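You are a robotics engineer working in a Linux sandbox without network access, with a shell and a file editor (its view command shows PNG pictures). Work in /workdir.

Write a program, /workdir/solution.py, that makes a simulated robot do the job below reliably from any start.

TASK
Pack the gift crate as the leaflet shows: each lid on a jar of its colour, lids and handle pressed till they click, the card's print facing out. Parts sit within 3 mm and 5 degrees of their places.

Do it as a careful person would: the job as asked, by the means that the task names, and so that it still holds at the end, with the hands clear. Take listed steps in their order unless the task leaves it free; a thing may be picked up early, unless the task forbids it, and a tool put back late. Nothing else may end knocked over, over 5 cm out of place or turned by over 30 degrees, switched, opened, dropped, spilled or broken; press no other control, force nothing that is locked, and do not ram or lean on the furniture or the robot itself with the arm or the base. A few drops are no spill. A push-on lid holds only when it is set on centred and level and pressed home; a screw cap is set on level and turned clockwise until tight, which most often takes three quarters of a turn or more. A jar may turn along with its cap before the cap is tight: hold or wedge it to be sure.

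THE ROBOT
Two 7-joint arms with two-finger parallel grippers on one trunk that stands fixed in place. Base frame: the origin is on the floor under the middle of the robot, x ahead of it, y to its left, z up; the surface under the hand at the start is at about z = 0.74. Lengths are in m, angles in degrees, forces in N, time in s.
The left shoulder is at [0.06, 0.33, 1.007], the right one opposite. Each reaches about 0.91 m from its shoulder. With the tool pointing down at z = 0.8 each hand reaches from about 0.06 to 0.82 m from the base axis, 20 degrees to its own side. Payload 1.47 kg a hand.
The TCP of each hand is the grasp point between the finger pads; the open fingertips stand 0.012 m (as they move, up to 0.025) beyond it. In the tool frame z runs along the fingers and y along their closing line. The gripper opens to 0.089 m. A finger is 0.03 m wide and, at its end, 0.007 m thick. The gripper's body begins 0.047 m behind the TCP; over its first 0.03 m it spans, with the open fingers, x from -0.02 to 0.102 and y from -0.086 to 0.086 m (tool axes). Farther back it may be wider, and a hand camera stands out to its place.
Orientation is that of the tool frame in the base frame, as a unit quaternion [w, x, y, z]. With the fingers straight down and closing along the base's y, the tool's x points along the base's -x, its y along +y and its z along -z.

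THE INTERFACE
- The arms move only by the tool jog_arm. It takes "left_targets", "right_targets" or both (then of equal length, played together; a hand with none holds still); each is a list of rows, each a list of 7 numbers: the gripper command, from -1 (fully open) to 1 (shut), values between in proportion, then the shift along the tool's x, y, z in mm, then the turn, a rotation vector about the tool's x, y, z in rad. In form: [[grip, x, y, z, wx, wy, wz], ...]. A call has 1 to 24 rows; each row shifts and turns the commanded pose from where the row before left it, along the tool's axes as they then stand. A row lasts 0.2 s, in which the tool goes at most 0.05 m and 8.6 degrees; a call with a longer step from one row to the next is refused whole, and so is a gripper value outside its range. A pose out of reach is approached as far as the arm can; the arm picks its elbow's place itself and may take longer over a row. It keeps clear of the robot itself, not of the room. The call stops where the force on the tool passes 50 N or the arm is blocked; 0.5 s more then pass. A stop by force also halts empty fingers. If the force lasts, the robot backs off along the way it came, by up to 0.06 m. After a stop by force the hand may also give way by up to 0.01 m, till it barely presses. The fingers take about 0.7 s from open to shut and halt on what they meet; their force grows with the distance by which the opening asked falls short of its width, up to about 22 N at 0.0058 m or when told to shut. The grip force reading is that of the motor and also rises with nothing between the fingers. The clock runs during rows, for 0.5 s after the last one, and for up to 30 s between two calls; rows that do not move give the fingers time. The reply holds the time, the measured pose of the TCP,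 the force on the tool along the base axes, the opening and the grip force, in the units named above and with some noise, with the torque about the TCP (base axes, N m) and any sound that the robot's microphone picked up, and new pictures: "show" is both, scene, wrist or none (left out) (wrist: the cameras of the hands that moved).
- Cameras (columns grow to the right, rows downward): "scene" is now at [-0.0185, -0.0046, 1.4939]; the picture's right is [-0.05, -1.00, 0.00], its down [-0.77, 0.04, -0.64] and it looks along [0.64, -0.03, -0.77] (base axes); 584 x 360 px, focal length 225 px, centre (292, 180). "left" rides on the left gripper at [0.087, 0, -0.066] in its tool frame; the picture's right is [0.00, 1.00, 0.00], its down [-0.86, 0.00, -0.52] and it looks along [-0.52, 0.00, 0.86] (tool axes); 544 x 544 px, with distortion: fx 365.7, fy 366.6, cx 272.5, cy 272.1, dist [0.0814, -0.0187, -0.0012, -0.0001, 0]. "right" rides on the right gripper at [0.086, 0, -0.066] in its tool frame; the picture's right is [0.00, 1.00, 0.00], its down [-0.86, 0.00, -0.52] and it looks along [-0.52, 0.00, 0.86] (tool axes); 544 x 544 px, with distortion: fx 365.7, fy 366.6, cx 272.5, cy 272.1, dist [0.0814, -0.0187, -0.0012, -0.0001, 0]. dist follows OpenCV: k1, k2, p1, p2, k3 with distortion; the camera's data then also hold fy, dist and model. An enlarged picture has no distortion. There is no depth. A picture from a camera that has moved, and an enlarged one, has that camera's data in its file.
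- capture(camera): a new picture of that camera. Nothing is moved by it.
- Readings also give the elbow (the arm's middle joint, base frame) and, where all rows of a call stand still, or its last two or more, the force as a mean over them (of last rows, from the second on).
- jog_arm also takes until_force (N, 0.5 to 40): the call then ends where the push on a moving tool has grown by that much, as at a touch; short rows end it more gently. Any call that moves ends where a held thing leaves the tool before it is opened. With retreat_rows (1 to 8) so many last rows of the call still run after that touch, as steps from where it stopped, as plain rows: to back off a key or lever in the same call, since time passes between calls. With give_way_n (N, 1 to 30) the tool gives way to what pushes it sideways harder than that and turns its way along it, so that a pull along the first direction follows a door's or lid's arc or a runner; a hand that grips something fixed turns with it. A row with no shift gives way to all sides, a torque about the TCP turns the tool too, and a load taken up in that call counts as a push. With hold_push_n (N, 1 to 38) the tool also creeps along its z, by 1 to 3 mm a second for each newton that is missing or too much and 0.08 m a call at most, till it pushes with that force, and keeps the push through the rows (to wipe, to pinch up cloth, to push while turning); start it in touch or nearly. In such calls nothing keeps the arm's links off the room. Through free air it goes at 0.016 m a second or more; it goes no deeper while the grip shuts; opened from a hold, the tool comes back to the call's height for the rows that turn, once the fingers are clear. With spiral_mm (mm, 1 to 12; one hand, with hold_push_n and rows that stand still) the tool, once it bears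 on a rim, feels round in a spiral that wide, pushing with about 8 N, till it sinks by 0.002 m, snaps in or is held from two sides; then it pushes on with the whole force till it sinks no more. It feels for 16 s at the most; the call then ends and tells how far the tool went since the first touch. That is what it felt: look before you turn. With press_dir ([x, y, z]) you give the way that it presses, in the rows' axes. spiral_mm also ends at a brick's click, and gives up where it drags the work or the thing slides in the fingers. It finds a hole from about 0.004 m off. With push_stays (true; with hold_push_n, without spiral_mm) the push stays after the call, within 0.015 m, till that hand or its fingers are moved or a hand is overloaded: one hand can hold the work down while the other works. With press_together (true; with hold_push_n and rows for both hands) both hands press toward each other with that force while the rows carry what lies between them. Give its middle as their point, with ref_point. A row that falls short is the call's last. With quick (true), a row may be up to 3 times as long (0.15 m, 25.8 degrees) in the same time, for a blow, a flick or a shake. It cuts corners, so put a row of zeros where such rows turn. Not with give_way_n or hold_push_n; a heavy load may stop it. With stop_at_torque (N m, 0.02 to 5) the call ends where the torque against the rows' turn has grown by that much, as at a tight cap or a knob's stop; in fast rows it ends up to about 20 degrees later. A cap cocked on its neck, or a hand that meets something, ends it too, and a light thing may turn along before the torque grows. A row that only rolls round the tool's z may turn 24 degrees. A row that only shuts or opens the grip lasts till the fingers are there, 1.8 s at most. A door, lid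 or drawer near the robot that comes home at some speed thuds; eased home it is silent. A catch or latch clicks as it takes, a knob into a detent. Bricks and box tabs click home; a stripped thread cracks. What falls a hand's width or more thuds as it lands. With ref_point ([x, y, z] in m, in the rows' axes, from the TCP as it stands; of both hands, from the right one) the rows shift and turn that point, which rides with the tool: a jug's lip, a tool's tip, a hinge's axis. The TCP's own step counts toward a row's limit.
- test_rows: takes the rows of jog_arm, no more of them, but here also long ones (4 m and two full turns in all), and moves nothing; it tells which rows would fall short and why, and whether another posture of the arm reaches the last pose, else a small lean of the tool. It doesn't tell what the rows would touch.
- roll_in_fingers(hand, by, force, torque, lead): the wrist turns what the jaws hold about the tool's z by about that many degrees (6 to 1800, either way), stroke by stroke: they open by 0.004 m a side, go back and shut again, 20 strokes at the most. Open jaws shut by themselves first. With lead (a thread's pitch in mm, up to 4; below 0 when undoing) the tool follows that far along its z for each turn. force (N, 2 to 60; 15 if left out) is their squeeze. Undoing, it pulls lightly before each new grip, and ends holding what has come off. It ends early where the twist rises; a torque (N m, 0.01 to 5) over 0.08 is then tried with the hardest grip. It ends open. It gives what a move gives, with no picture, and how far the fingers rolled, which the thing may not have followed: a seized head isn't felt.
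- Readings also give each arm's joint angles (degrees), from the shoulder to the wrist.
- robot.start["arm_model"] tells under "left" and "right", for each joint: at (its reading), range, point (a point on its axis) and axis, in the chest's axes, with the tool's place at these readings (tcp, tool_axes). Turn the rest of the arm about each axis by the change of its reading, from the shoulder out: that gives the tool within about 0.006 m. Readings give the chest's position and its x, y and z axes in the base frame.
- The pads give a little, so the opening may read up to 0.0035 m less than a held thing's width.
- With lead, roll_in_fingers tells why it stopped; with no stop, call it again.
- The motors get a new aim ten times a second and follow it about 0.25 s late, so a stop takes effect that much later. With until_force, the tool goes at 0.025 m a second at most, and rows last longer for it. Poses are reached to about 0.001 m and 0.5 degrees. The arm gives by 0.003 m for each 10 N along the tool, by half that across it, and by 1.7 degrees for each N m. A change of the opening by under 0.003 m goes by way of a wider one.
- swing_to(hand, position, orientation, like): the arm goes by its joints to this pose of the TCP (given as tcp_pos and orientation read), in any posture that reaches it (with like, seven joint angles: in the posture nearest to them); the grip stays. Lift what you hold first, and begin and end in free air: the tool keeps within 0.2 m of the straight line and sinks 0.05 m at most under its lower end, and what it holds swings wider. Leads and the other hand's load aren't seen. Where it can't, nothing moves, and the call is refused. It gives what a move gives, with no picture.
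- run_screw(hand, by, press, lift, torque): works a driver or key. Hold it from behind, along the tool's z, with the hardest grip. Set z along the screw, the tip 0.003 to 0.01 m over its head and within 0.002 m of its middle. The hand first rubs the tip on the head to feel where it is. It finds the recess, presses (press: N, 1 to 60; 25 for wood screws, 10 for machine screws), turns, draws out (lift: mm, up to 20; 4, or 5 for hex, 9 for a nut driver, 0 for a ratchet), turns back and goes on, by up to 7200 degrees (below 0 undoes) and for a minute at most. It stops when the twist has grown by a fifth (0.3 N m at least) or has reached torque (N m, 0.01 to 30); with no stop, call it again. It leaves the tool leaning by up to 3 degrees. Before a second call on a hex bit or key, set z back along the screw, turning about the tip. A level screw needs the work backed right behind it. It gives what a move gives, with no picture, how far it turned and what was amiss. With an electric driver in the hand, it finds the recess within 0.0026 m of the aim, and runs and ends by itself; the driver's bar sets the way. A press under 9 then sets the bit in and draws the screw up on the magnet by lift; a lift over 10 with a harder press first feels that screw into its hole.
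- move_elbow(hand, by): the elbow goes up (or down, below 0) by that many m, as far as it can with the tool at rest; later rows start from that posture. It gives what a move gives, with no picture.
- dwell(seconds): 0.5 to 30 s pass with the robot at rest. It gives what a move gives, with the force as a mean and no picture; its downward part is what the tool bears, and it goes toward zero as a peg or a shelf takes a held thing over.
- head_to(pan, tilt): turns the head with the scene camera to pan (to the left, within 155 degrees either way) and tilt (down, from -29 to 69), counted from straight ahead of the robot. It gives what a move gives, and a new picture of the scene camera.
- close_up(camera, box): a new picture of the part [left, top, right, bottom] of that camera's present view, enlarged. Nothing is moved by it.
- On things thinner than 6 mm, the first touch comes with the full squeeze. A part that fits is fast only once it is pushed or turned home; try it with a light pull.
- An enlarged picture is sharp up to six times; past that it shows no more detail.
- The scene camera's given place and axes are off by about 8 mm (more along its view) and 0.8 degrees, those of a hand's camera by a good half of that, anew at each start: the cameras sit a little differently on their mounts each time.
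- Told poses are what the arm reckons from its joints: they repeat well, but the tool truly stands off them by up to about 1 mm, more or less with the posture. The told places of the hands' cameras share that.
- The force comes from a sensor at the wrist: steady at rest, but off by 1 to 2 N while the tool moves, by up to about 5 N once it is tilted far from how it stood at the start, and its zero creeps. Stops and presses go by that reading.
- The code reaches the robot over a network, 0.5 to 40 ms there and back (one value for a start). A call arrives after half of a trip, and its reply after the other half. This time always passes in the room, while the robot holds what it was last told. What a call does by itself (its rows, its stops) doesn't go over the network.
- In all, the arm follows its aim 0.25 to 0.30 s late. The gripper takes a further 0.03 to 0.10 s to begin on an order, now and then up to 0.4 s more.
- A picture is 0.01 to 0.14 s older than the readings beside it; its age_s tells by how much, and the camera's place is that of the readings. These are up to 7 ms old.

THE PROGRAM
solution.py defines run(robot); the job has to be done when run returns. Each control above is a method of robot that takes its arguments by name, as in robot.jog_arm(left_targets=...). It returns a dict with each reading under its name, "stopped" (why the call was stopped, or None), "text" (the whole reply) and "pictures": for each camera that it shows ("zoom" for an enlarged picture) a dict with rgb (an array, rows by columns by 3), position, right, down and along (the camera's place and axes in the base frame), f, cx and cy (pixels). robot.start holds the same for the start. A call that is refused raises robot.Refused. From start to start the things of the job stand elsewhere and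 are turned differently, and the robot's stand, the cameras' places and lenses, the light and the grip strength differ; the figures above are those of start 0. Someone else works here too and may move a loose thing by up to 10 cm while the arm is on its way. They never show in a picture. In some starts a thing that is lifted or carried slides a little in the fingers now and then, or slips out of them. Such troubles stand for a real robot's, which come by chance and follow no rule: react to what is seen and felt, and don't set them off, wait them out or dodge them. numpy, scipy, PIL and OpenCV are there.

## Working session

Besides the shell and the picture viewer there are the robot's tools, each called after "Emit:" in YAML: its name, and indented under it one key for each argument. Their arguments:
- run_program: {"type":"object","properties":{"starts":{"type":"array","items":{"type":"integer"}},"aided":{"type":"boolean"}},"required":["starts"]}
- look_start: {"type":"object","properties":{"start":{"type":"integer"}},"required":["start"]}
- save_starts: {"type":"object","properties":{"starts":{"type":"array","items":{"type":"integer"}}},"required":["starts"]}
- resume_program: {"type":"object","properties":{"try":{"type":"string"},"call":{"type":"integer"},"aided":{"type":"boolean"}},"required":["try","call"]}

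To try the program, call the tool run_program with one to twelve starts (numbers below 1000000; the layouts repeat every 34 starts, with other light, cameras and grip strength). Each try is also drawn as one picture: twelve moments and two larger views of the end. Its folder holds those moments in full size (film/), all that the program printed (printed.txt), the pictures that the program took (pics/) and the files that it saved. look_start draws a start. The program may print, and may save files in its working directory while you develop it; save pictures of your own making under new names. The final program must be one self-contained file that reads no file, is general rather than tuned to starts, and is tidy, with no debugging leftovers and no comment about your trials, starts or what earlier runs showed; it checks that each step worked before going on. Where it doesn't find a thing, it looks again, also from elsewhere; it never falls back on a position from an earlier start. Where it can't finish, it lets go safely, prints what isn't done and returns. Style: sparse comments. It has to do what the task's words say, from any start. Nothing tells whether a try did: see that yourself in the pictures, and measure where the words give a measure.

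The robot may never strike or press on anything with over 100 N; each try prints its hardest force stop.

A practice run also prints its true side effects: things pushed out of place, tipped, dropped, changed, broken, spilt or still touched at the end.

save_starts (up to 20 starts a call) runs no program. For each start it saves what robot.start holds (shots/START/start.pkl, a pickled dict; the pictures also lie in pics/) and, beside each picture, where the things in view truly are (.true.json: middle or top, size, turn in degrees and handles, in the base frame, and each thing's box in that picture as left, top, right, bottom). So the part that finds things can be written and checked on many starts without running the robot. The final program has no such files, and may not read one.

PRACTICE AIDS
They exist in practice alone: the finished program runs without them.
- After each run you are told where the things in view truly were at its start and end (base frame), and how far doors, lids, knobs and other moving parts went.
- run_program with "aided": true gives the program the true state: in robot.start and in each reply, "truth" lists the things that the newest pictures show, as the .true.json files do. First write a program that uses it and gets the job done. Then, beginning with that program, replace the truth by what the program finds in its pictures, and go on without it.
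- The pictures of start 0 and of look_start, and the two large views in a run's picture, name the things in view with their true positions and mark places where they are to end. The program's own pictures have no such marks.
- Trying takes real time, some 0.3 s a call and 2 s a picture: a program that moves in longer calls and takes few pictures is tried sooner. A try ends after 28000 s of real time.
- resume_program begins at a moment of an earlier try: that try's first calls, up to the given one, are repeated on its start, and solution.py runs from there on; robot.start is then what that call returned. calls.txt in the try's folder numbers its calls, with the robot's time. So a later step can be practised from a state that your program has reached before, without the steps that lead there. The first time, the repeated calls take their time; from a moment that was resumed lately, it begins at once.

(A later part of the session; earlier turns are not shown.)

View /workdir/runs/036_start32/film.png

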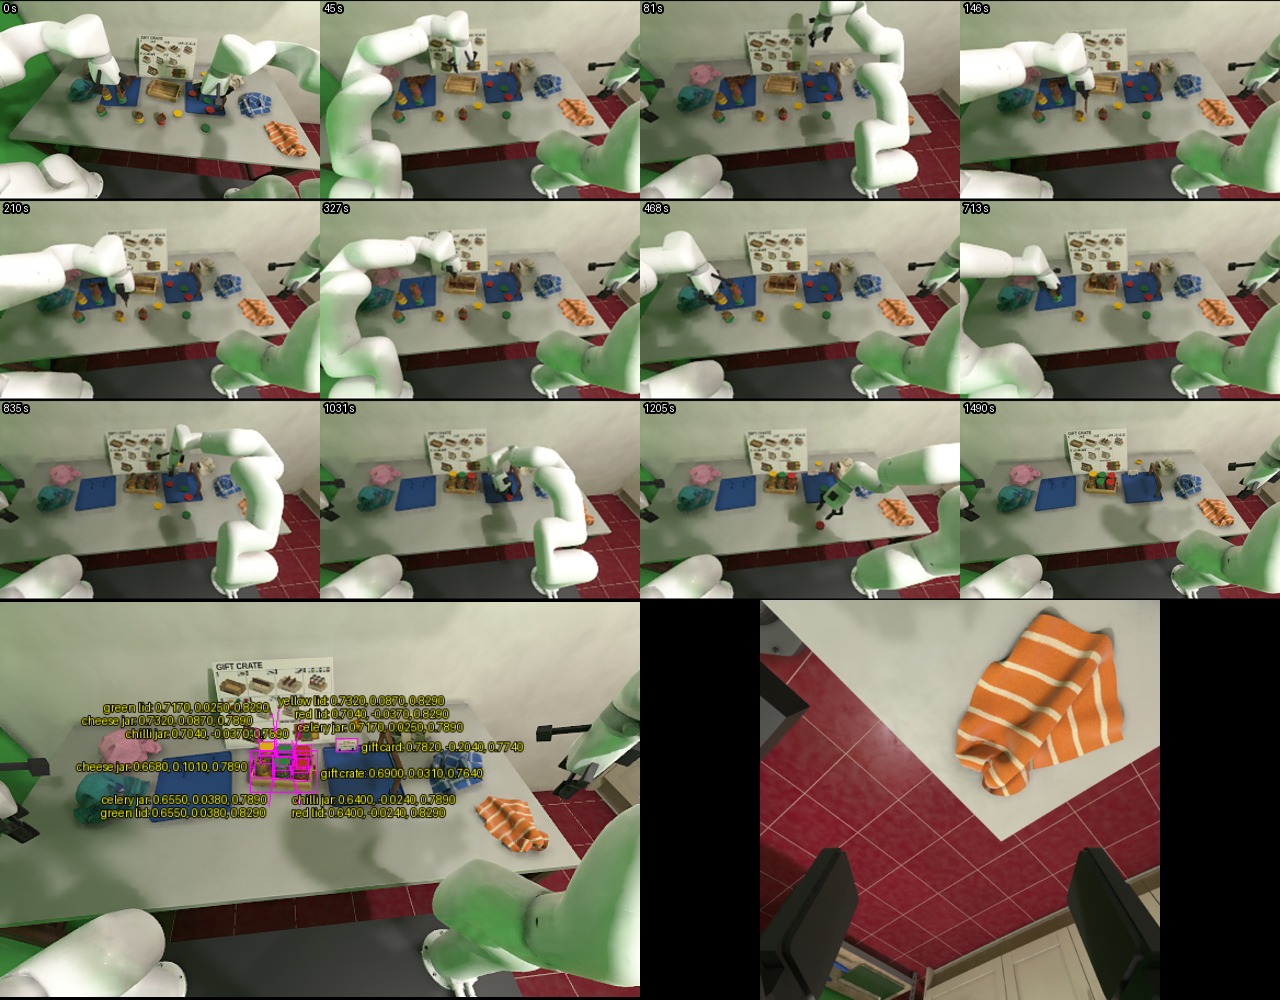

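View /workdir/runs/036_start150/film.png

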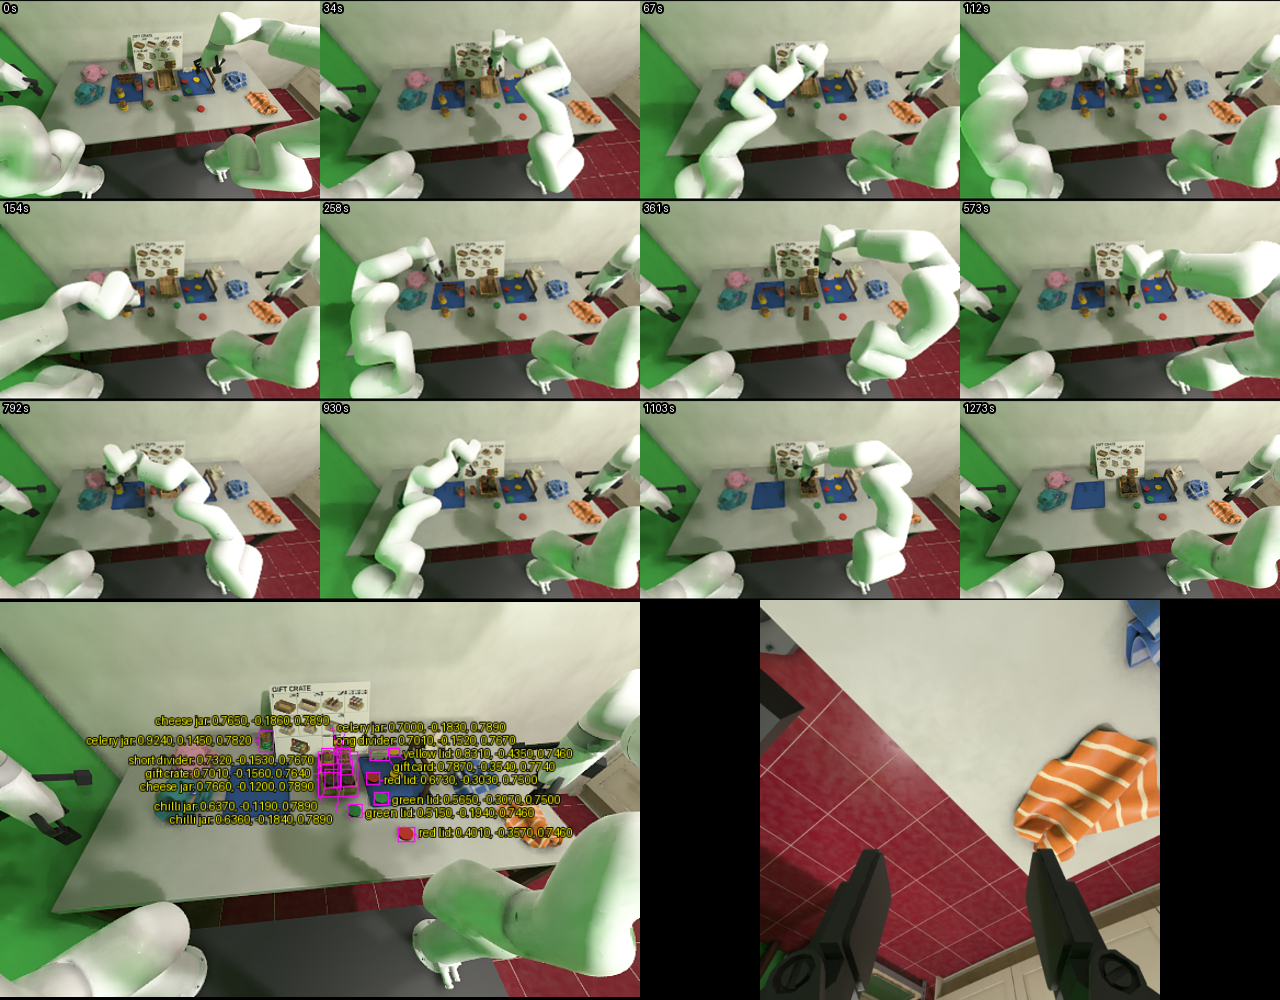

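```bash
cd /workdir; cat dev/p9_task.py | sed -n 1,420p
```

```text
# ---------------------------------------------------------------- moving and looking

TABLE_AREA = (0.27, 0.97), (-0.66, 0.46)
TILES = list(itertools.product(((0.27, 0.64), (0.53, 0.97)), ((-0.70, -0.05), (-0.17, 0.50))))
NOOKS = [(0.62, -0.55), (0.80, -0.10), (0.84, -0.38), (0.84, 0.25),
         (0.62, 0.02), (0.42, -0.35), (0.42, 0.30), (0.42, -0.02)]


class Scout:
    """Takes the hands about over the table and keeps track of what is on it."""

    def __init__(self, robot):
        readings = dict(robot.start)
        self.robot, self.arms = robot, [Arm(robot, side, readings) for side in ("left", "right")]
        for arm in self.arms:
            arm.camera = Camera(arm.side, inverse(arm.pose) @ told_pose(robot.start["pictures"][arm.side]))
        self.bench, self.head, self.overview = Bench(self.arms), Camera("scene"), None
        self.lost, self.homes = [], {}

    def other(self, arm):
        return self.arms[arm is self.arms[0]]

    def nearest_arm(self, point):
        return min(self.arms, key=lambda arm: np.linalg.norm(arm.shoulder[:2] - point[:2]) + bool(arm.load))

    def rise(self, arm):
        arm.follow(arm.column(hover(arm, arm.aim, self.bench.solids()), 0.02))

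    def go(self, arm, T):
        if np.greater(apart(arm.aim, T), (0.1, 45)).any():
            arm.raise_elbow()
        return arm.follow(route(arm, T, self.bench.solids()))

    def park(self, *arms):
        for arm in arms or self.arms:
            if apart(arm.pose, arm.rest)[0] > 0.02:
                if self.bench.crate:
                    self.rise(arm)
                    self.go(arm, arm.rest)
                if not arm.load:
                    arm.swing(arm.rest)

    def travel(self, arm, T, alone=True):
        if alone:
            self.park(self.other(arm))
        stopped = self.go(arm, hover(arm, T, self.bench.solids()))
        if stopped not in (None, FELL_SHORT):
            raise Trouble(f"the {arm.side} arm stopped on its way: {stopped}")

    def look(self, arm, wide=True):
        """A picture from the hand; it also tells how a jar or lid sits in the fingers."""
        if wide and not arm.load:
            arm.open_to(MAX_OPENING)
        arm.note(self.robot.dwell(seconds=0.5))
        picture = arm.note(self.robot.capture(camera=arm.side))["pictures"][arm.side]
        view = View(arm.camera, picture, [s.at(arm.pose) for s in finger_solids(arm.opening)], arm.pose)
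        if arm.load:
            if arm.load.shape.side:
                self.measure_load(arm, arm.pose, view)
            view.body += arm.load.shape.at(arm.load_pose)
        return view

    def look_at(self, arm, target, roll=20, distance=0.40):
        self.travel(arm, viewpoint(arm, np.array(target), roll, distance, self.bench.solids()))
        return self.look(arm)

    def zoom(self, x, y):
        uv = self.overview.project(np.array(list(itertools.product(x, y, (TABLE, TABLE + 0.09)))))
        box = np.clip([uv.min(0), uv.max(0)], 0, self.overview.size).astype(int).ravel().tolist()
        return View(self.head, self.robot.close_up(camera="scene", box=box)["pictures"]["zoom"])

    def get_bearings(self, pan):
        """Finds the crate and what stands round it, and calibrates the three cameras on it."""
        bench = self.bench
        self.park()
        self.overview = View(Camera("scene"), self.robot.head_to(pan=pan, tilt=52.0)["pictures"]["scene"])
        whole = self.zoom(*TABLE_AREA)
        bench.find_crate(whole)
        bench.find_furniture(whole)
        bench.fill_clips()
        seen = []
        for arm in self.arms[::-1]:
            views = [self.look_at(arm, bench.crate.pose[:3, 3] + [0, 0, 0.04], roll, distance)
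                     for roll, distance in ((130, 0.30), (75, 0.22), (0, 0.26), (-85, 0.24))]
            bench.crate.pose = calibrate(arm.camera, views, bench.crate.pose)
            seen += views
        ways_round = [bench.crate.pose @ turn("z", k) for k in HALF_TURNS]
        bench.crate.pose = max(ways_round, key=lambda T: holder_contrast(T, seen))
        near = locate(FAR_CRATE, bench.crate.pose, [whole], (), 0.03, 3, UNCALIBRATED)[0]
        adjust(self.head, [], [sighting(FAR_CRATE, near, whole)], bench.crate.pose, np.zeros(6))
        bench.find_furniture(whole)
        bench.fill_clips()

    def look_at_tray(self, tray, spin=2):
        view = self.look_at(self.nearest_arm(tray.pose[:3, 3]), apply(tray.pose, (0.07, 0, 0)))
        self.bench.follow_tray(tray, view, spin)
        return view

    def survey(self, views=(), known=()):
        bench, sightings = self.bench, [replace(part, quality=0.3, blur=0.0002) for part in known]

        def take_in(view):
            sightings.extend(spot(view, bench.screens(*bench.standing), bench.ground))
            bench.keep(sightings)

        self.park()
        views = [*(self.zoom(*tile) for tile in TILES), *views]
        for view in views:
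            take_in(view)
        for part in [p for p in bench.standing if p.quality < 0.5]:
            view = self.look_at(self.nearest_arm(part.pose[:3, 3]), part.pose[:3, 3], 0, 0.30)
            sightings[:] = [p for p in sightings if gap(p, part) > 0.025 or not view.shows(p.pose[None, :3, 3]).all()]
            take_in(view)
        for nook in NOOKS:
            if bench.missing():
                views.append(self.look_at(self.nearest_arm(nook), (*nook, TABLE), 0, 0.34))
                take_in(views[-1])
        for shape, colour in bench.missing():
            for T in bench.clues(shape, colour, views, self.lost):
                if bench.lacks(shape, colour):
                    self.hunt(Part(shape, T, colour))

    def hunt(self, part):
        for distance, enough in ((0.33, 0.72), (0.26, 0.68), (0.23, 0.6)):
            target = np.array([*part.middle[:2], TABLE + 0.03])
            views = [self.look_at(self.nearest_arm(target), target, roll, distance + 0.09 * (part.shape is HANDLE))
                     for roll in (-110, 0, 110)]
            for view in views:
                self.bench.update(view)
            T, share = Hunt(part, views, self.bench.things).result()
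            note("hunt", part, share, apply(T, part.shape.middle) * 1000, np.degrees(np.arccos(T[2, 2].clip(-1, 1))))
            part = Part(part.shape, T, part.colour)
            if share < 0.3 or share > enough and np.linalg.norm((part.middle - target)[:2]) < 0.1:
                break
        if share > enough:
            self.bench.add_found(part)

    def get_ready(self):
        for pan in (-6.0, -20.0, 8.0):
            try:
                self.get_bearings(pan)
                self.survey([self.look_at_tray(tray) for tray in self.bench.trays])
                self.homes = {tray: tray.pose for tray in self.bench.trays}
                return
            except (Trouble, self.robot.Refused) as trouble:
                print(f"Looking again: {trouble}.")
        raise Trouble("the things of the job were not found")

    def look_again(self, lost):
        """After a trouble: anything may have been moved."""
        for arm in self.arms:
            if not arm.load and arm.command > 0.99:
                arm.open_to(arm.grip.release if arm.grip else 0.01)
        self.park()
        self.bench.follow_crate(self.zoom(*TABLE_AREA))
        before = self.bench.standing
        if lost:
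            for tray in self.bench.trays:
                if gap(tray, lost) < 0.22:
                    self.look_at_tray(tray, spin=12)
            self.hunt(lost)
        if not any(arm.load for arm in self.arms):
            self.survey(known=[part for part in self.bench.standing if part not in before])

    def confirm(self, part, view):
        shape, others = part.shape, self.bench.screens(part)
        if len(shape.outline(part.pose, view, others)[0]) < 30:
            return
        if part.astray:
            lying = frame(-part.middle) @ part.pose
            T, share = track(Turned(shape, lying), frame(part.middle), [view], others, 0.005)
            T, found = T @ lying, share > 0.4
        elif shape.side:
            for reach, enough in ((0.008, 0.5), (0.024, 0.6)):
                T, share = locate(shape, part.pose, [view], others, reach, free=freedom((10, 10, 1.5), 0.02))
                painted = paint_score(shape, part.colour, T, view, others)[1] > 0.1
                if found := share > (enough if painted else enough + 0.15):
                    break
            T = frame((*T[:2, 3], max(T[2, 3], self.bench.ground(T)[2, 3])), part.pose[:3, :3])
        else:
            T = search(shape, part.pose, [view], others, 0, 0.004, 0, span(1, 0.5))[0]
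            T, share, _ = fit(shape, T, [view], others, freedom((0.5, 10, 0.1), (0.02, 0.02, 10)))
            found = share > 0.5 and brownness(shape, T, view) > 0.2
        note("confirm", part, share, (T - part.pose)[:2, 3] * 1000)
        if not found or shape is LID and right_way_round(shape, T, [view], others) < 0:
            raise Lost(part, "is not where it was")
        part.pose = T

    def measure_crate(self, views):
        bench = self.bench
        shape, others = bench.crate_shape(), bench.screens(bench.crate, *bench.packed)
        T, share = track(shape, bench.crate.pose, views, others)
        if share < 0.85:
            further = locate(shape, T, views, others, 0.016, 4)
            T, share = further if further[1] > share + 0.08 else (T, share)
        note("crate", share, (T - bench.crate.pose)[:2, 3] * 1000)
        if share < 0.55:
            raise Trouble("the crate is not where it was")
        bench.move_crate(T)

    def measure_load(self, arm, tool, view, least=(0, 0)):
        pose = find_in_fingers(arm.load.shape, arm.grip.pose, tool, view)
        if pose is not None and np.greater(apart(pose, arm.grip.pose), least).any():
            arm.grip = replace(arm.grip, pose=pose)

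    def show_load(self, arm):
        """Holds a part up to the other hand's camera, which sees it from the side; a card shows its print."""
        other, shape = self.other(arm), arm.load.shape
        spot = shift(y=0.1 * arm.sign, z=-0.09) @ MEETING @ turn("z", 90 - 90 * arm.sign)
        poses = {k: spot @ turn("z", k) @ arm.grip.pose for k in (mirrored(0, 12) if shape is CARD else HALF_TURNS)}
        self.travel(arm, poses[min(poses, key=lambda k: strain(arm, poses[k]) + abs(k) % 180)])
        self.travel(other, gaze(other, arm.load_pose[:3, 3] + [0, 0, 0.06], -90 * other.sign, -25, 0.32), alone=False)
        view = self.look(other)
        tool = find_fingers(arm.pose, arm.opening, view)
        view.body += hand_solids(tool, arm.opening)
        self.measure_load(arm, tool, view, least=(0.0035, 1.2))
        held = tool @ inverse(arm.grip.pose)
        merits = [right_way_round(shape, held @ flip, [view], ()) + flip[2, 2] for flip in shape.flips]
        if max(merits) > max(merits[0], 0) + 6:
            note("flipped", shape.name, np.array(merits))
            arm.grip = arm.grip.at(shape.flips[np.argmax(merits)])
            raise Trouble(f"the {arm.load} is the wrong way round in the fingers")


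# ---------------------------------------------------------------- the job

ON_JAR = shift(z=0.076)
CHECKS = {JAR: ([JAR], 0.002), LID: ([LID], 0.0016), CARD: ([LID, HANDLE, CARD], 0.0025)}
TRIES = 10


@dataclass(eq=False)
class Place:
    """Where the leaflet puts a part, in the crate's axes; the card holder is on the crate's -y side."""
    shape: Shape
    pose: np.ndarray
    colour: str = ""
    under: "Place" = None
    part: Part = None

    def __str__(self):
        return f"{self.colour} {self.shape.name}".strip()


def leaflet_steps():
    jars = [Place(JAR, shift(u, v, 0.007), colour)
            for colour, u in zip(COLOURS, (-0.064, 0, 0.064)) for v in (-0.032, 0.032)]
    return [[Place(LONG, shift(z=0.007))],
            [Place(SHORT, shift(0.032 * k, 0, 0.007) @ ACROSS) for k in BOTH],
            jars,
            [Place(LID, jar.pose @ ON_JAR, jar.colour, jar) for jar in jars],
            [Place(HANDLE, shift(z=0.0158))],
            [Place(CARD, shift(0, -0.0711, 0.012))]]


def vacant(places):
    return [p for p in places if not p.part]


class Packer(Scout):
    def __init__(self, robot):
        super().__init__(robot)
        self.steps = leaflet_steps()
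        self.places = sum(self.steps, [])

    def goal(self, place):
        return place.under.part.pose @ ON_JAR if place.under else self.bench.crate.pose @ place.pose

    def settle_in(self, place, pose):
        """Notes where a packed part is; a lid takes its jar along."""
        place.part.pose, place.part.place = pose, inverse(self.bench.crate.pose) @ pose
        if place.under:
            self.settle_in(place.under, pose @ inverse(ON_JAR))

    def measure_packed(self, place, views):
        """Returns whether the part is there."""
        T, share = track(place.shape, place.part.pose, views, self.bench.screens(place.part))
        if share > 0.5:
            self.settle_in(place, T)
        note("packed", place, share)
        return share > 0.3

    def fetch(self, part, goal, pick):
        self.travel(pick.arm, pick.pose)
        view = self.look(pick.arm)
        if not view.shows(part.middle[None]).all():
            view = self.look_at(pick.arm, part.middle, distance=0.25)
        self.bench.update(view)
        self.confirm(part, view)
        pick = plan_pick(self.arms, part, goal, self.bench.solids(part))[1]
        if not pick:
            raise Trouble(f"the {part} cannot be reached")
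        arm, hold = pick.arm, inverse(part.pose) @ pick.pose
        self.travel(arm, pick.pose)
        self.reach_down(part, pick, HANDLING[part.shape].rise_out + 0.005)
        if not part.tray:
            self.confirm(part, self.look(arm, wide=False))
        pick.pose = part.pose @ hold
        try:
            self.reach_down(part, pick)
            if not self.take(part, pick):
                raise Lost(part, "was not between the fingers")
        except Lost:
            arm.barred += [pick.pose] * part.astray
            raise
        self.bench.parts.remove(part)
        arm.lift(HANDLING[part.shape].rise_out, 0.008)
        self.rise(arm)
        return arm

    def reach_down(self, part, pick, height=0.0):
        arm, T = pick.arm, shift(z=height) @ pick.pose
        arm.open_to(pick.grip.approach if part.place is None else pick.grip.release)
        arm.move_over(T)
        if arm.lower(T):
            why = "could not be reached with the fingers"
            raise Lost(part, why) if part.place is None else Trouble(f"the {part} {why}")
        arm.settle(T)

    def take(self, part, pick):
        """Shuts the fingers; returns whether the part is between them."""
        arm, grip = pick.arm, pick.grip
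        if grip.shallow:
            growth = fingertip(grip.width) - fingertip(grip.approach)
            arm.lower(shift(z=-growth - 0.002) @ pick.pose, LIGHT_TOUCH, 0.0007)
            arm.settle(shift(z=growth - 0.0005) @ arm.pose)
            note("shallow", (arm.pose[2, 3] - pick.pose[2, 3]) * 1000)
        off = inverse(pick.pose) @ arm.pose
        arm.open_to(grip.width - 0.003 if grip.shallow and part.shape is CARD else 0)
        if part.astray and len(grip.leans) > 1 and 0.002 < arm.opening - grip.width < 0.014:
            note("wedged", part, (arm.opening - grip.width) * 1000)
            arm.lift(0.03, 0.004)   # a leaning plate straightens only once its foot is free
        note("take", part, (arm.opening - grip.width) * 1000)
        if abs(arm.opening - grip.width) > (0.009 if grip.rough else 0.0022):
            arm.open_to(grip.approach)
            return False
        arm.load, part.tray, part.astray = part, None, False
        arm.grip = replace(grip, pose=grip.pose @ twist(np.r_[off[:3, 3], rotvec(off)] * [1, 0, 1, 0, 1, 0]))
        return True

    def drag(self, arm, T, opening, motion, follow):
        """Pinches a thing at T, slides it over the table, and tells follow how far it has gone."""
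        note("drag", T[:3, 3] * 1000, (motion @ T - T)[:2, 3] * 1000, slant(T))
        self.travel(arm, T)
        arm.open_to(opening)
        arm.move_over(T)
        if not arm.lower(T):
            arm.open_to(0)
            arm.move(shift(z=0.001) @ motion @ T, step=0.005, until_force=12)
            follow(arm.pose @ inverse(T))
            arm.open_to(opening)
        arm.lift(0.03)
        self.rise(arm)

    def slide(self, thing, pose):
        """Slides a tray by its rim or the crate by its handle; returns whether there was a way to."""
        bench, motion = self.bench, pose @ inverse(thing.pose)
        if thing is bench.crate:
            if plan := plan_crate_slide(self.arms, pose, bench)[1]:
                self.drag(*plan, BAR_OPENING, motion, lambda gone: bench.move_crate(level(gone @ thing.pose)))
                self.inspect([])
        elif plan := plan_tray_slide(self.arms, thing, pose, bench)[1]:
            self.drag(*plan, RIM_OPENING, motion, lambda gone: bench.move_tray(thing, level(gone @ thing.pose)))
            self.look_at_tray(thing)
        return bool(plan)

    def draw_crate_nearer(self, place, part):
        """If no hand reaches the place well, slides the crate till one does, if possible the one near the part."""
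        crate, still = self.bench.crate, self.bench.solids(self.bench.crate, *self.bench.parts)

        def reaches(arms, pose, spare):
            riding = CRATE.at(pose) + [s for p in self.bench.packed for s in p.shape.at(pose @ p.place)]
            return can_put(arms, place.shape, pose @ place.pose, still + riding, spare)

        if not reaches(self.arms, crate.pose, 0.01):
            self.inspect([])
            self.homes.setdefault(crate, crate.pose)
            moves = sorted(itertools.product(np.arange(0, -0.14, -0.015), span(0.045, 0.015), span(30, 10)),
                           key=lambda move: np.hypot(*move[:2]) + abs(move[2]) / 500)
            for arms, (x, y, spin) in itertools.product(([self.nearest_arm(part.middle)], self.arms), moves):
                pose = shift(x, y) @ crate.pose @ turn("z", spin)
                if reaches(arms, pose, 0.015) and self.slide(crate, pose):
                    return

    def bring_nearer(self, part, goal):
        """Moves a fallen part that cannot be gripped: with the tray if it is far off, else with the shut fingers."""
        tray = min(self.bench.trays, key=lambda tray: gap(tray, part))
        beside = clearance(apply(part.pose, part.shape.skin), tray.solids, 0.05) < 0.05
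        if beside and farness(self.arms, part) > 0.68 and apart(tray.pose, self.homes[tray])[0] < 0.04:
            if any(self.slide(tray, tray.pose @ shift(-pull)) for pull in (0.08, 0.05)):
                raise Lost(part, "had to be drawn nearer with the tray")
        if shove := plan_shove(self.arms, part, goal, self.bench.solids(part)):
            arm, T, way, on_top = shove
            note("shove", part, T[:3, 3] * 1000, way * 1000, slant(T), on_top)
            arm.open_to(0)
            self.travel(arm, T)
            arm.move_over(T)
            if not arm.lower(shift(z=0.006) @ T):
                arm.lower(shift(z=-0.004 * on_top) @ T, LIGHT_TOUCH, 0.001)
                arm.rub(way) if on_top else arm.move(frame(way) @ arm.pose, step=0.004, until_force=6)
            arm.lift(0.03)
            self.rise(arm)
            part.pose = frame(way) @ part.pose
            raise Lost(part, "had to be pushed free")

    def let_go(self, arm, pose):
        part, arm.load = arm.load, None
        arm.open_to(arm.grip.release)
        arm.lift(0.045)
        part.pose = pose
        self.bench.parts.append(part)
        self.rise(arm)
        return part

    def line_up(self, arm, goal, measure):
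        """Brings the load over its goal and looks; returns the tool's pose with the load at the goal."""
        T = None
        for _ in range(5):
```

```bash
cd /workdir; cat dev/p9_task.py | sed -n 420,700p; cat dev/p8_bench.py
```

```text
        for _ in range(5):
            before, T = T, putting(arm, arm.load.shape, goal(), arm.grip, self.bench.solids(), 0.003 * (T is None))[1]
            if T is None:
                raise Trouble(f"the {arm.load} cannot be brought to its place")
            if before is not None and np.less(apart(before, T), (0.008, 10)).all():
                return T
            self.travel(arm, T)
            measure(self.look(arm))
        raise Trouble(f"the {arm.load} could not be lined up")

    def put_down(self, arm, pose):
        T = self.line_up(arm, lambda: pose, self.bench.update)
        arm.move_over(T)
        if arm.lower(shift(z=0.008) @ T):
            raise Trouble("something is in the way on the table")
        arm.lower(shift(z=-0.006) @ T, LIGHT_TOUCH, 0.001)
        self.let_go(arm, self.bench.ground(arm.load_pose))

    def lay_down(self, arm):
        T = plan_laying(arm, self.bench.solids())
        self.travel(arm, T)
        arm.move_over(T)
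        if not arm.lower(shift(z=0.02) @ T):
            arm.lower(shift(z=-0.02) @ T, LIGHT_TOUCH, 0.0015)
        self.let_go(arm, arm.load_pose)

    def hand_over(self, giver, pose, grip):
        taker, part = self.other(giver), giver.load

        def aside(arm, T):
            return shift(y=0.13 * arm.sign, z=0.04) @ T

        self.travel(giver, giver.ready)
        giver.swing(aside(giver, pose @ giver.grip.pose))
        giver.settle(pose @ giver.grip.pose)
        self.look(giver)
        T = giver.load_pose @ grip.pose
        taker.open_to(grip.approach)
        taker.swing(aside(taker, T @ shift(z=-0.05)))
        try:
            taker.settle(T @ shift(z=-0.045))
            if taker.move(T, step=0.004, until_force=TOUCH):
                raise Trouble(f"the fingers met the {part}")
            taker.settle(T)
            if not self.take(part, Pick(taker, grip, T)):
                raise Trouble(f"the other hand did not get hold of the {part}")
            giver.load = None
            giver.open_to(giver.grip.approach)
        finally:
            for arm in sorted(self.arms, key=lambda arm: bool(arm.load)):
                if not arm.load:
                    arm.move(arm.aim @ shift(z=-0.045), step=0.01)
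                arm.move(aside(arm, arm.aim))
                arm.swing(arm.ready if arm.load else arm.rest)

    def push_home(self, arm, way, T):
        """Lowers the load to the tool's pose T and presses; returns whether it went home."""
        mouth, *lead_in = threading(arm, T) if arm.load.shape is CARD else [shift(z=way.entry + 0.004) @ T]
        arm.heard = ""
        arm.move_over(mouth)
        if arm.lower(mouth):
            return False
        arm.settle(mouth, 0.0004)
        if arm.feel_along(lead_in):
            note("miss", arm.load, (arm.pose - T)[:3, 3] * 1000)
            return False
        stages = (way.entry - 0.003, 0.0005), (0.004, 0.002), (-0.0045, 0.0007)
        touched = any(arm.lower(shift(z=height) @ T, way.touch, step) for height, step in stages)
        high = arm.pose[2, 3] - T[2, 3]
        if "snap" not in arm.heard and not (high < way.caught and (touched or high > -0.0035)):
            note("miss", arm.load, high * 1000, touched)
            return False
        for force in way.press:
            arm.lower(shift(z=-0.008) @ T, force, 0.001)
            note("press", arm.load, high * 1000, (arm.pose[2, 3] - T[2, 3]) * 1000, force, arm.heard)
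            if "snap" in arm.heard:
                return True
        return not way.clicks and arm.pose[2, 3] - T[2, 3] < 0.012

    def seat(self, arm, place):
        """Sets the load on its place; after a miss it looks again and aims a little aside."""
        def measure(view):
            self.measure_crate([view])
            if place.under:
                self.measure_packed(place.under, [view])

        for misses, offset in enumerate(FEELERS):
            if misses % 4 == 1 or not (misses or place.shape.side):
                self.show_load(arm)
            T = self.line_up(arm, lambda: self.goal(place), measure)
            if self.push_home(arm, HANDLING[place.shape], frame(self.goal(place)[:3, :3] @ [*offset, 0] / 1000) @ T):
                place.part = self.let_go(arm, self.goal(place))
                self.settle_in(place, place.part.pose)
                return
            self.rise(arm)
        if can_stop_over(place.shape, arm.grip):
            self.put_down(arm, plan_stopover(self.arms, arm, self.goal(place), self.bench.solids()))
        raise Trouble(f"the {place} would not go home")

    def press_down(self, arm, place):
        """Presses on a divider's top edge with the shut fingers, and so feels whether it is all the way in."""
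        part = place.part
        arm.open_to(0)
        tips = apply(frame(rotation=arm.aim[:3, :3]), hand_points(0))
        tip = tips[tips[:, 2] < tips[:, 2].min() + 0.001].mean(0)
        T = frame(apply(part.pose, (0, 0.003, 0.040)) - tip, arm.aim[:3, :3])
        arm.move_over(T)
        arm.lower(shift(z=0.008) @ T, 8)
        for force in (8, 18):
            arm.lower(shift(z=-0.004) @ T, force, 0.001)
            high = arm.pose[2, 3] - T[2, 3]
            if high < 0.0018:
                break
        note("pressed", part, high * 1000)
        self.rise(arm)
        if high > 0.0025:
            part.pose, part.place, place.part = shift(z=high) @ part.pose, None, None
            raise Trouble(f"the {part} stands too high")

    def straighten(self, place):
        bench, part = self.bench, place.part
        pick = plan_pick(self.arms, part, part.pose, bench.solids(part))[1]
        if not pick:
            return
        arm, hold, offset = pick.arm, frame(-part.pose[:3, 3]) @ pick.pose, self.offset(place)
        self.travel(arm, pick.pose)
        self.reach_down(part, pick, HANDLING[part.shape].rise_out + 0.005)
        self.measure_packed(place, [self.look(arm, wide=False)])
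        self.reach_down(part, replace(pick, pose=frame(part.pose[:3, 3]) @ hold))
        T = frame(-offset) @ arm.pose
        arm.open_to(0)
        arm.lift(0.003)
        arm.settle(shift(z=0.003) @ T, 0.0004)
        arm.lower(shift(z=-0.003) @ T, LIGHT_TOUCH, 0.0007)
        arm.open_to(pick.grip.release)
        arm.lift(0.045)
        self.settle_in(place, bench.crate.pose @ place.pose)

    def offset(self, place):
        return (place.part.pose - self.bench.crate.pose @ place.pose)[:3, 3] * [1, 1, 0]

    def inspect(self, places):
        middle = apply(self.bench.crate.pose, (0, 0, 0.06))
        views = [self.look_at(self.nearest_arm(middle), middle, roll, 0.27) for roll in (-110, 0, 110)]
        self.measure_crate(views)
        for place in places:
            if not self.measure_packed(place, views):
                raise Lost(place.part, "is not in its place")
        note("inspect", *[(p.part.place - p.pose)[:2, 3] * 1000 for p in places])

    def set_right(self, shapes, limit):
        places = [p for p in self.places if p.part and p.shape in shapes]
        for _ in range(3):
            self.inspect(places)
            crooked = [p for p in places if p.shape.side and np.linalg.norm(self.offset(p)) > limit]
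            for place in crooked:
                self.straighten(place)
            if not crooked:
                return

    def next_places(self, step):
        """Vacant places, far ones first, but none that would shut the hands out of a farther one once it is filled."""
        places, fixed = self.far_first(vacant(step)), self.bench.solids(*self.bench.loose(*HANDLING))

        def shuts_out(near, far):
            return [can_put(self.arms, far.shape, self.goal(far), solids)
                    for solids in (fixed, fixed + near.shape.at(self.goal(near)))] == [True, False]

        return [place for i, place in enumerate(places) if not any(shuts_out(place, far) for far in places[:i])]

    def choose(self, places):
        """The part to take next, with its goal and the way to take it: a fallen one first, then one for a far place."""
        bench = self.bench
        if places[0].shape is CARD and bench.loose(CARD):
            self.draw_crate_nearer(places[0], *bench.loose(CARD))
        pairs = [(self.goal(p), [part for part in bench.loose(p.shape) if part.colour == p.colour]) for p in places]
        for goal, parts in [(goal, [p for p in parts if p.astray]) for goal, parts in pairs] + pairs:
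            plans = [(*plan_pick(self.arms, part, goal, bench.solids(part)), part) for part in parts]
            _, pick, part = min(plans, key=lambda plan: plan[0], default=(0, None, None))
            if pick:
                return part, goal, pick
        for goal, part in ((goal, part) for goal, parts in pairs for part in parts):
            ends = part, replace(part, pose=goal)
            for other in sorted(bench.loose(JAR, LID, HANDLE), key=lambda p: min(gap(p, end) for end in ends))[:6]:
                if plan_pick(self.arms, part, goal, bench.solids(part, other))[1]:
                    aim = self.goal_of(other)
                    if pick := plan_pick(self.arms, other, aim, bench.solids(other))[1]:
                        return other, aim, pick
        for goal, part in ((goal, part) for goal, parts in pairs for part in parts if part.astray):
            self.bring_nearer(part, goal)
        raise Trouble(f"no {places[0].shape.name} is in sight and in reach")

    def far_first(self, places):
        crate, shoulder = self.bench.crate.pose, self.arms[0].shoulder
        return sorted(places, key=lambda p: -np.linalg.norm((apply(crate, p.pose[:3, 3]) - shoulder)[:2]))

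    def goal_of(self, part):
        return self.bench.crate.pose @ self.far_first(p for p in vacant(self.places) if str(p) == str(part))[0].pose

    def advance(self, step):
        """Moves one part: to its place, to the other hand, to a handier spot, or out of another's way."""
        places = self.next_places(step)
        arm = next((arm for arm in self.arms if arm.load), None) or self.fetch(*self.choose(places))
        part, grip, other, solids = arm.load, arm.grip, self.other(arm), self.bench.solids()
        for place in [p for p in places if str(p) == str(part) and not grip.rough]:
            if putting(arm, part.shape, self.goal(place), grip, solids, 0.003)[1] is not None:
                self.seat(arm, place)
                if part.shape in (LONG, SHORT):
                    self.press_down(arm, place)
                return
        goal = self.goal_of(part)
        if can_stop_over(part.shape, grip) or part.shape is not step[0].shape and slant(grip.pose) < 70:
            self.put_down(arm, plan_stopover(self.arms, arm, goal, solids))
        elif plan := plan_handover(arm, other, goal, solids):
            self.hand_over(arm, *plan)
        else:
            self.lay_down(arm)
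            raise Lost(part, "had to be laid down")

    def forget(self, part):
        self.lost.append(part)
        self.bench.parts = [p for p in self.bench.parts if p is not part]
        for place in self.places:
            if place.part is part:
                place.part = None

    def keep_trying(self, action, done=lambda: True):
        troubled, lost = False, None
        for _ in range(TRIES):
            try:
                if troubled:
                    self.look_again(lost)
                troubled = False
                action()
                if done():
                    return
            except (Trouble, self.robot.Refused) as trouble:
                print(f"Trying again: {trouble}.")
                troubled, lost = True, getattr(trouble, "part", None)
                if lost:
                    self.forget(lost)
        raise Trouble("too many tries")

    def work(self):
        self.get_ready()
        for _ in range(2 * len(self.places)):
            step = next((step for step in self.steps if vacant(step)), None)
            if not step:
                return
            left = len(vacant(step))
            self.keep_trying(lambda: self.advance(step), lambda: len(vacant(step)) < left)
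            if not vacant(step) and step[0].shape in CHECKS:
                self.keep_trying(lambda: self.set_right(*CHECKS[step[0].shape]))

    def clear_hands(self):
        for arm in self.arms:
            if arm.load:
                self.lay_down(arm)

    def put_back(self):
        for thing, home in list(self.homes.items()) * 2:
            if np.greater(apart(thing.pose, home), (0.03, 15)).any():
                self.slide(thing, home)


def run(robot):
    packer = Packer(robot)
    for action in (packer.work, packer.clear_hands, packer.put_back, packer.park):
        try:
            action()
        except Exception as trouble:
            print(f"Stopped: {trouble}.")
    left = vacant(packer.places)
    print("Not packed: " + ", ".join(map(str, left)) + "." if left else "The crate is packed.")


# ---------------------------------------------------------------- what is known of the table

BACK_OF_TABLE = shift(0.82, -0.05, TABLE)
KIT = {(LONG, ""): 1, (SHORT, ""): 2, (HANDLE, ""): 1, (CARD, ""): 1,
       **dict.fromkeys(itertools.product((JAR, LID), COLOURS), 2)}


def level(T, z=TABLE):
    return shift(T[0, 3], T[1, 3], z) @ turn("z", heading(T))


class Bench:
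    """The things on the table. A part in the crate has a place there and moves with it."""

    def __init__(self, arms):
        self.arms, self.crate = arms, None
        self.furniture, self.trays, self.parts = [], [], []

    def solids(self, *without):
        things = self.things + self.trays + self.furniture[1:]
        return [s for thing in things if thing not in without for s in thing.solids]

    @property
    def things(self):
        """What can hide a part or be mistaken for it."""
        return [self.crate, *self.furniture[:1], *self.parts]

    def screens(self, *without):
        return [s for thing in self.things if thing not in without for s in thing.solids]

    def ground(self, T):
        on_tray = any((np.abs(apply(inverse(t.pose), T[:3, 3])) < TRAY.solids[0].half)[:2].all() for t in self.trays)
        return level(T, TABLE + TRAY_FLOOR * on_tray)

    def loose(self, *shapes):
        return [p for p in self.parts if p.place is None and p.shape in shapes]

    @property
    def standing(self):
        return [p for p in self.loose(JAR, LID) if not p.astray]

    def move_crate(self, pose):
        self.crate.pose = pose
        for part in self.parts:
            if part.place is not None:
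                part.pose = pose @ part.place

    @property
    def packed(self):
        return [p for p in self.parts if p.place is not None]

    def crate_shape(self):
        """The crate with what is in it; the lids help to find it where they hide its rim."""
        lines = CRATE.lines + [moved(p.place, LID.lines[0][::2]) for p in self.packed if p.shape is LID]
        return Shape("packed crate", CRATE.solids + [s for p in self.packed for s in p.shape.at(p.place)], lines)

    def find_crate(self, view):
        """Finds the crate anywhere in a picture from the head, up to half a turn."""
        guesses = patches(view, view.masks["wood"], 0.03, (0.105, 0.073), range(0, 180, 6), 2)
        found = [locate(FAR_CRATE, T, [view], (), 0.02, 8, UNCALIBRATED) for T in guesses]
        T, share = max(found, key=lambda f: f[1], default=(None, 0))
        if share < 0.6:
            raise Trouble("the crate was not found")
        self.crate = Part(CRATE, level(T))

    def follow_crate(self, view):
        """Follows the crate in a picture from the head if it has been moved further than a hand's camera searches."""
        shape, pose = self.crate_shape(), self.crate.pose
        near = locate(shape, pose, [view], self.screens(self.crate, *self.packed), 0.008, 2)
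        T, share = locate(shape, pose, [view], (), 0.12, 40) if near[1] < 0.7 else near
        if share > near[1] and np.greater(apart(T, pose), (0.012, 3)).any():
            self.move_crate(T)

    def find_furniture(self, view):
        T = search(LEAFLET, BACK_OF_TABLE, [view], (), 0.12, 0.25, 0, span(4, 2))[0]
        T = fit(LEAFLET, T, [view])[0]
        self.furniture = [Part(LEAFLET, T), Part(WALL, frame(T[:3, 3]))]
        guesses = patches(view, view.masks["blue"], 0.008, (0.14, 0.125), range(-45, 46, 5), 3)
        found = sorted((locate(TRAY, T, [view], (), 0.008, 5) for T in guesses), key=lambda f: -f[1])[:2]
        if len(found) < 2 or found[1][1] < 0.3:
            raise Trouble("the trays were not found")
        self.trays = [Part(shape, T) for shape, (T, _) in zip(TRAYS, sorted(found, key=lambda f: -f[0][1, 3]))]

    def fill_clips(self):
        self.parts = [Part(shape, tray.pose @ T, tray=tray)
                      for tray, clips in zip(self.trays, CLIPS) for shape, T in clips]

    def move_tray(self, tray, pose):
        for part in self.parts:
            if part.tray is tray:
                part.pose = pose @ inverse(tray.pose) @ part.pose
        tray.pose = pose

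    def follow_tray(self, tray, view, spin):
        clipped = [p for p in self.parts if p.tray is tray]
        solids = [s.at(inverse(tray.pose)) for p in clipped for s in p.solids]
        lines = [moved(inverse(tray.pose) @ p.pose, np.vstack(p.shape.lines)) for p in clipped]
        shape = Shape("full tray", TRAY.solids + solids, TRAY.lines + lines)
        self.move_tray(tray, locate(shape, tray.pose, [view], self.screens(*clipped), 0.03, spin)[0])
        self.parts = [p for p in self.parts if p not in clipped or brownness(p.shape, p.pose, view) > 0.2]

    def keep(self, sightings):
        self.parts = [p for p in self.parts if p not in self.standing]
        for part in sorted(sightings, key=lambda p: -p.quality):
            if self.lacks(part.shape, part.colour) and all(gap(part, p) > 0.045 for p in self.loose(JAR, LID)):
                same = [p for p in sightings if str(p) == str(part) and gap(part, p) < 0.025]
                self.parts.append(replace(min(same, key=lambda p: p.blur / p.quality), quality=part.quality))

    def update(self, view):
        for seen in spot(view, self.screens(*self.standing), self.ground):
            known = min(self.standing, key=lambda p: gap(p, seen), default=None)
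            if known and gap(known, seen) < 0.012:
                known.pose = seen.pose if seen.blur < known.blur and str(seen) == str(known) else known.pose
            elif known and gap(known, seen) < 0.04 and str(seen) == str(known) and seen.quality > 0.6:
                known.pose = seen.pose
                note("moved", seen, seen.pose[:2, 3] * 1000)
            elif seen.quality > 0.6:
                twins = [p for p in self.standing if str(p) == str(seen) and gap(p, seen) < 0.12]
                gone = [p for p in twins
                        if paint_score(p.shape, p.colour, p.pose, view, self.screens(p), 0.006)[1] < 0.4]
                if gone:
                    min(gone, key=lambda p: gap(p, seen)).pose = seen.pose
                    note("moved", seen, seen.pose[:2, 3] * 1000)

    def clues(self, shape, colour, views, lost):
        """Where a missing part may lie: where one like it was lost, or where its colour shows without a reason."""
        poses = [p.pose for p in lost[::-1] if p.shape is shape and p.colour == colour][:1]
        for view in views:
            stray = stray_colour(view, coats(shape, colour)[0][1], self.things) > 0
            for T in patches(view, stray, 0.015, (0.02, 0.02), count=1, least=0.3):
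                if all(apart(T, U)[0] > 0.15 for U in poses):
                    poses.append(T)
        return poses[:4]

    def add_found(self, part):
        """Lists a part that was hunted for; one that lies nearly flat on the ground is taken to do so."""
        skin, axis = apply(part.pose, part.shape.skin), part.pose[:3, 2 if part.shape.side else 1]
        floor = np.array([self.ground(frame(point))[2, 3] for point in skin])
        flatten = twist([*part.middle, *np.cross(axis * np.sign(axis[2]), (0, 0, 1))]) @ frame(-part.middle)
        flatten = shift(z=(floor - apply(flatten, skin)[:, 2]).max()) @ flatten
        flat = np.abs(apply(flatten, skin) - skin).max() < 0.0035
        part.pose = (flatten if flat else shift(z=max(0, (floor - skin[:, 2]).max()))) @ part.pose
        part.astray = not (flat and part.shape.side and axis[2] > 0)
        self.parts.append(part)

    def lacks(self, shape, colour=""):
        known = self.parts + [arm.load for arm in self.arms if arm.load]
        return sum(p.shape is shape and p.colour == colour for p in known) < KIT[shape, colour]

    def missing(self):
        return [kind for kind in KIT if self.lacks(*kind)]
```

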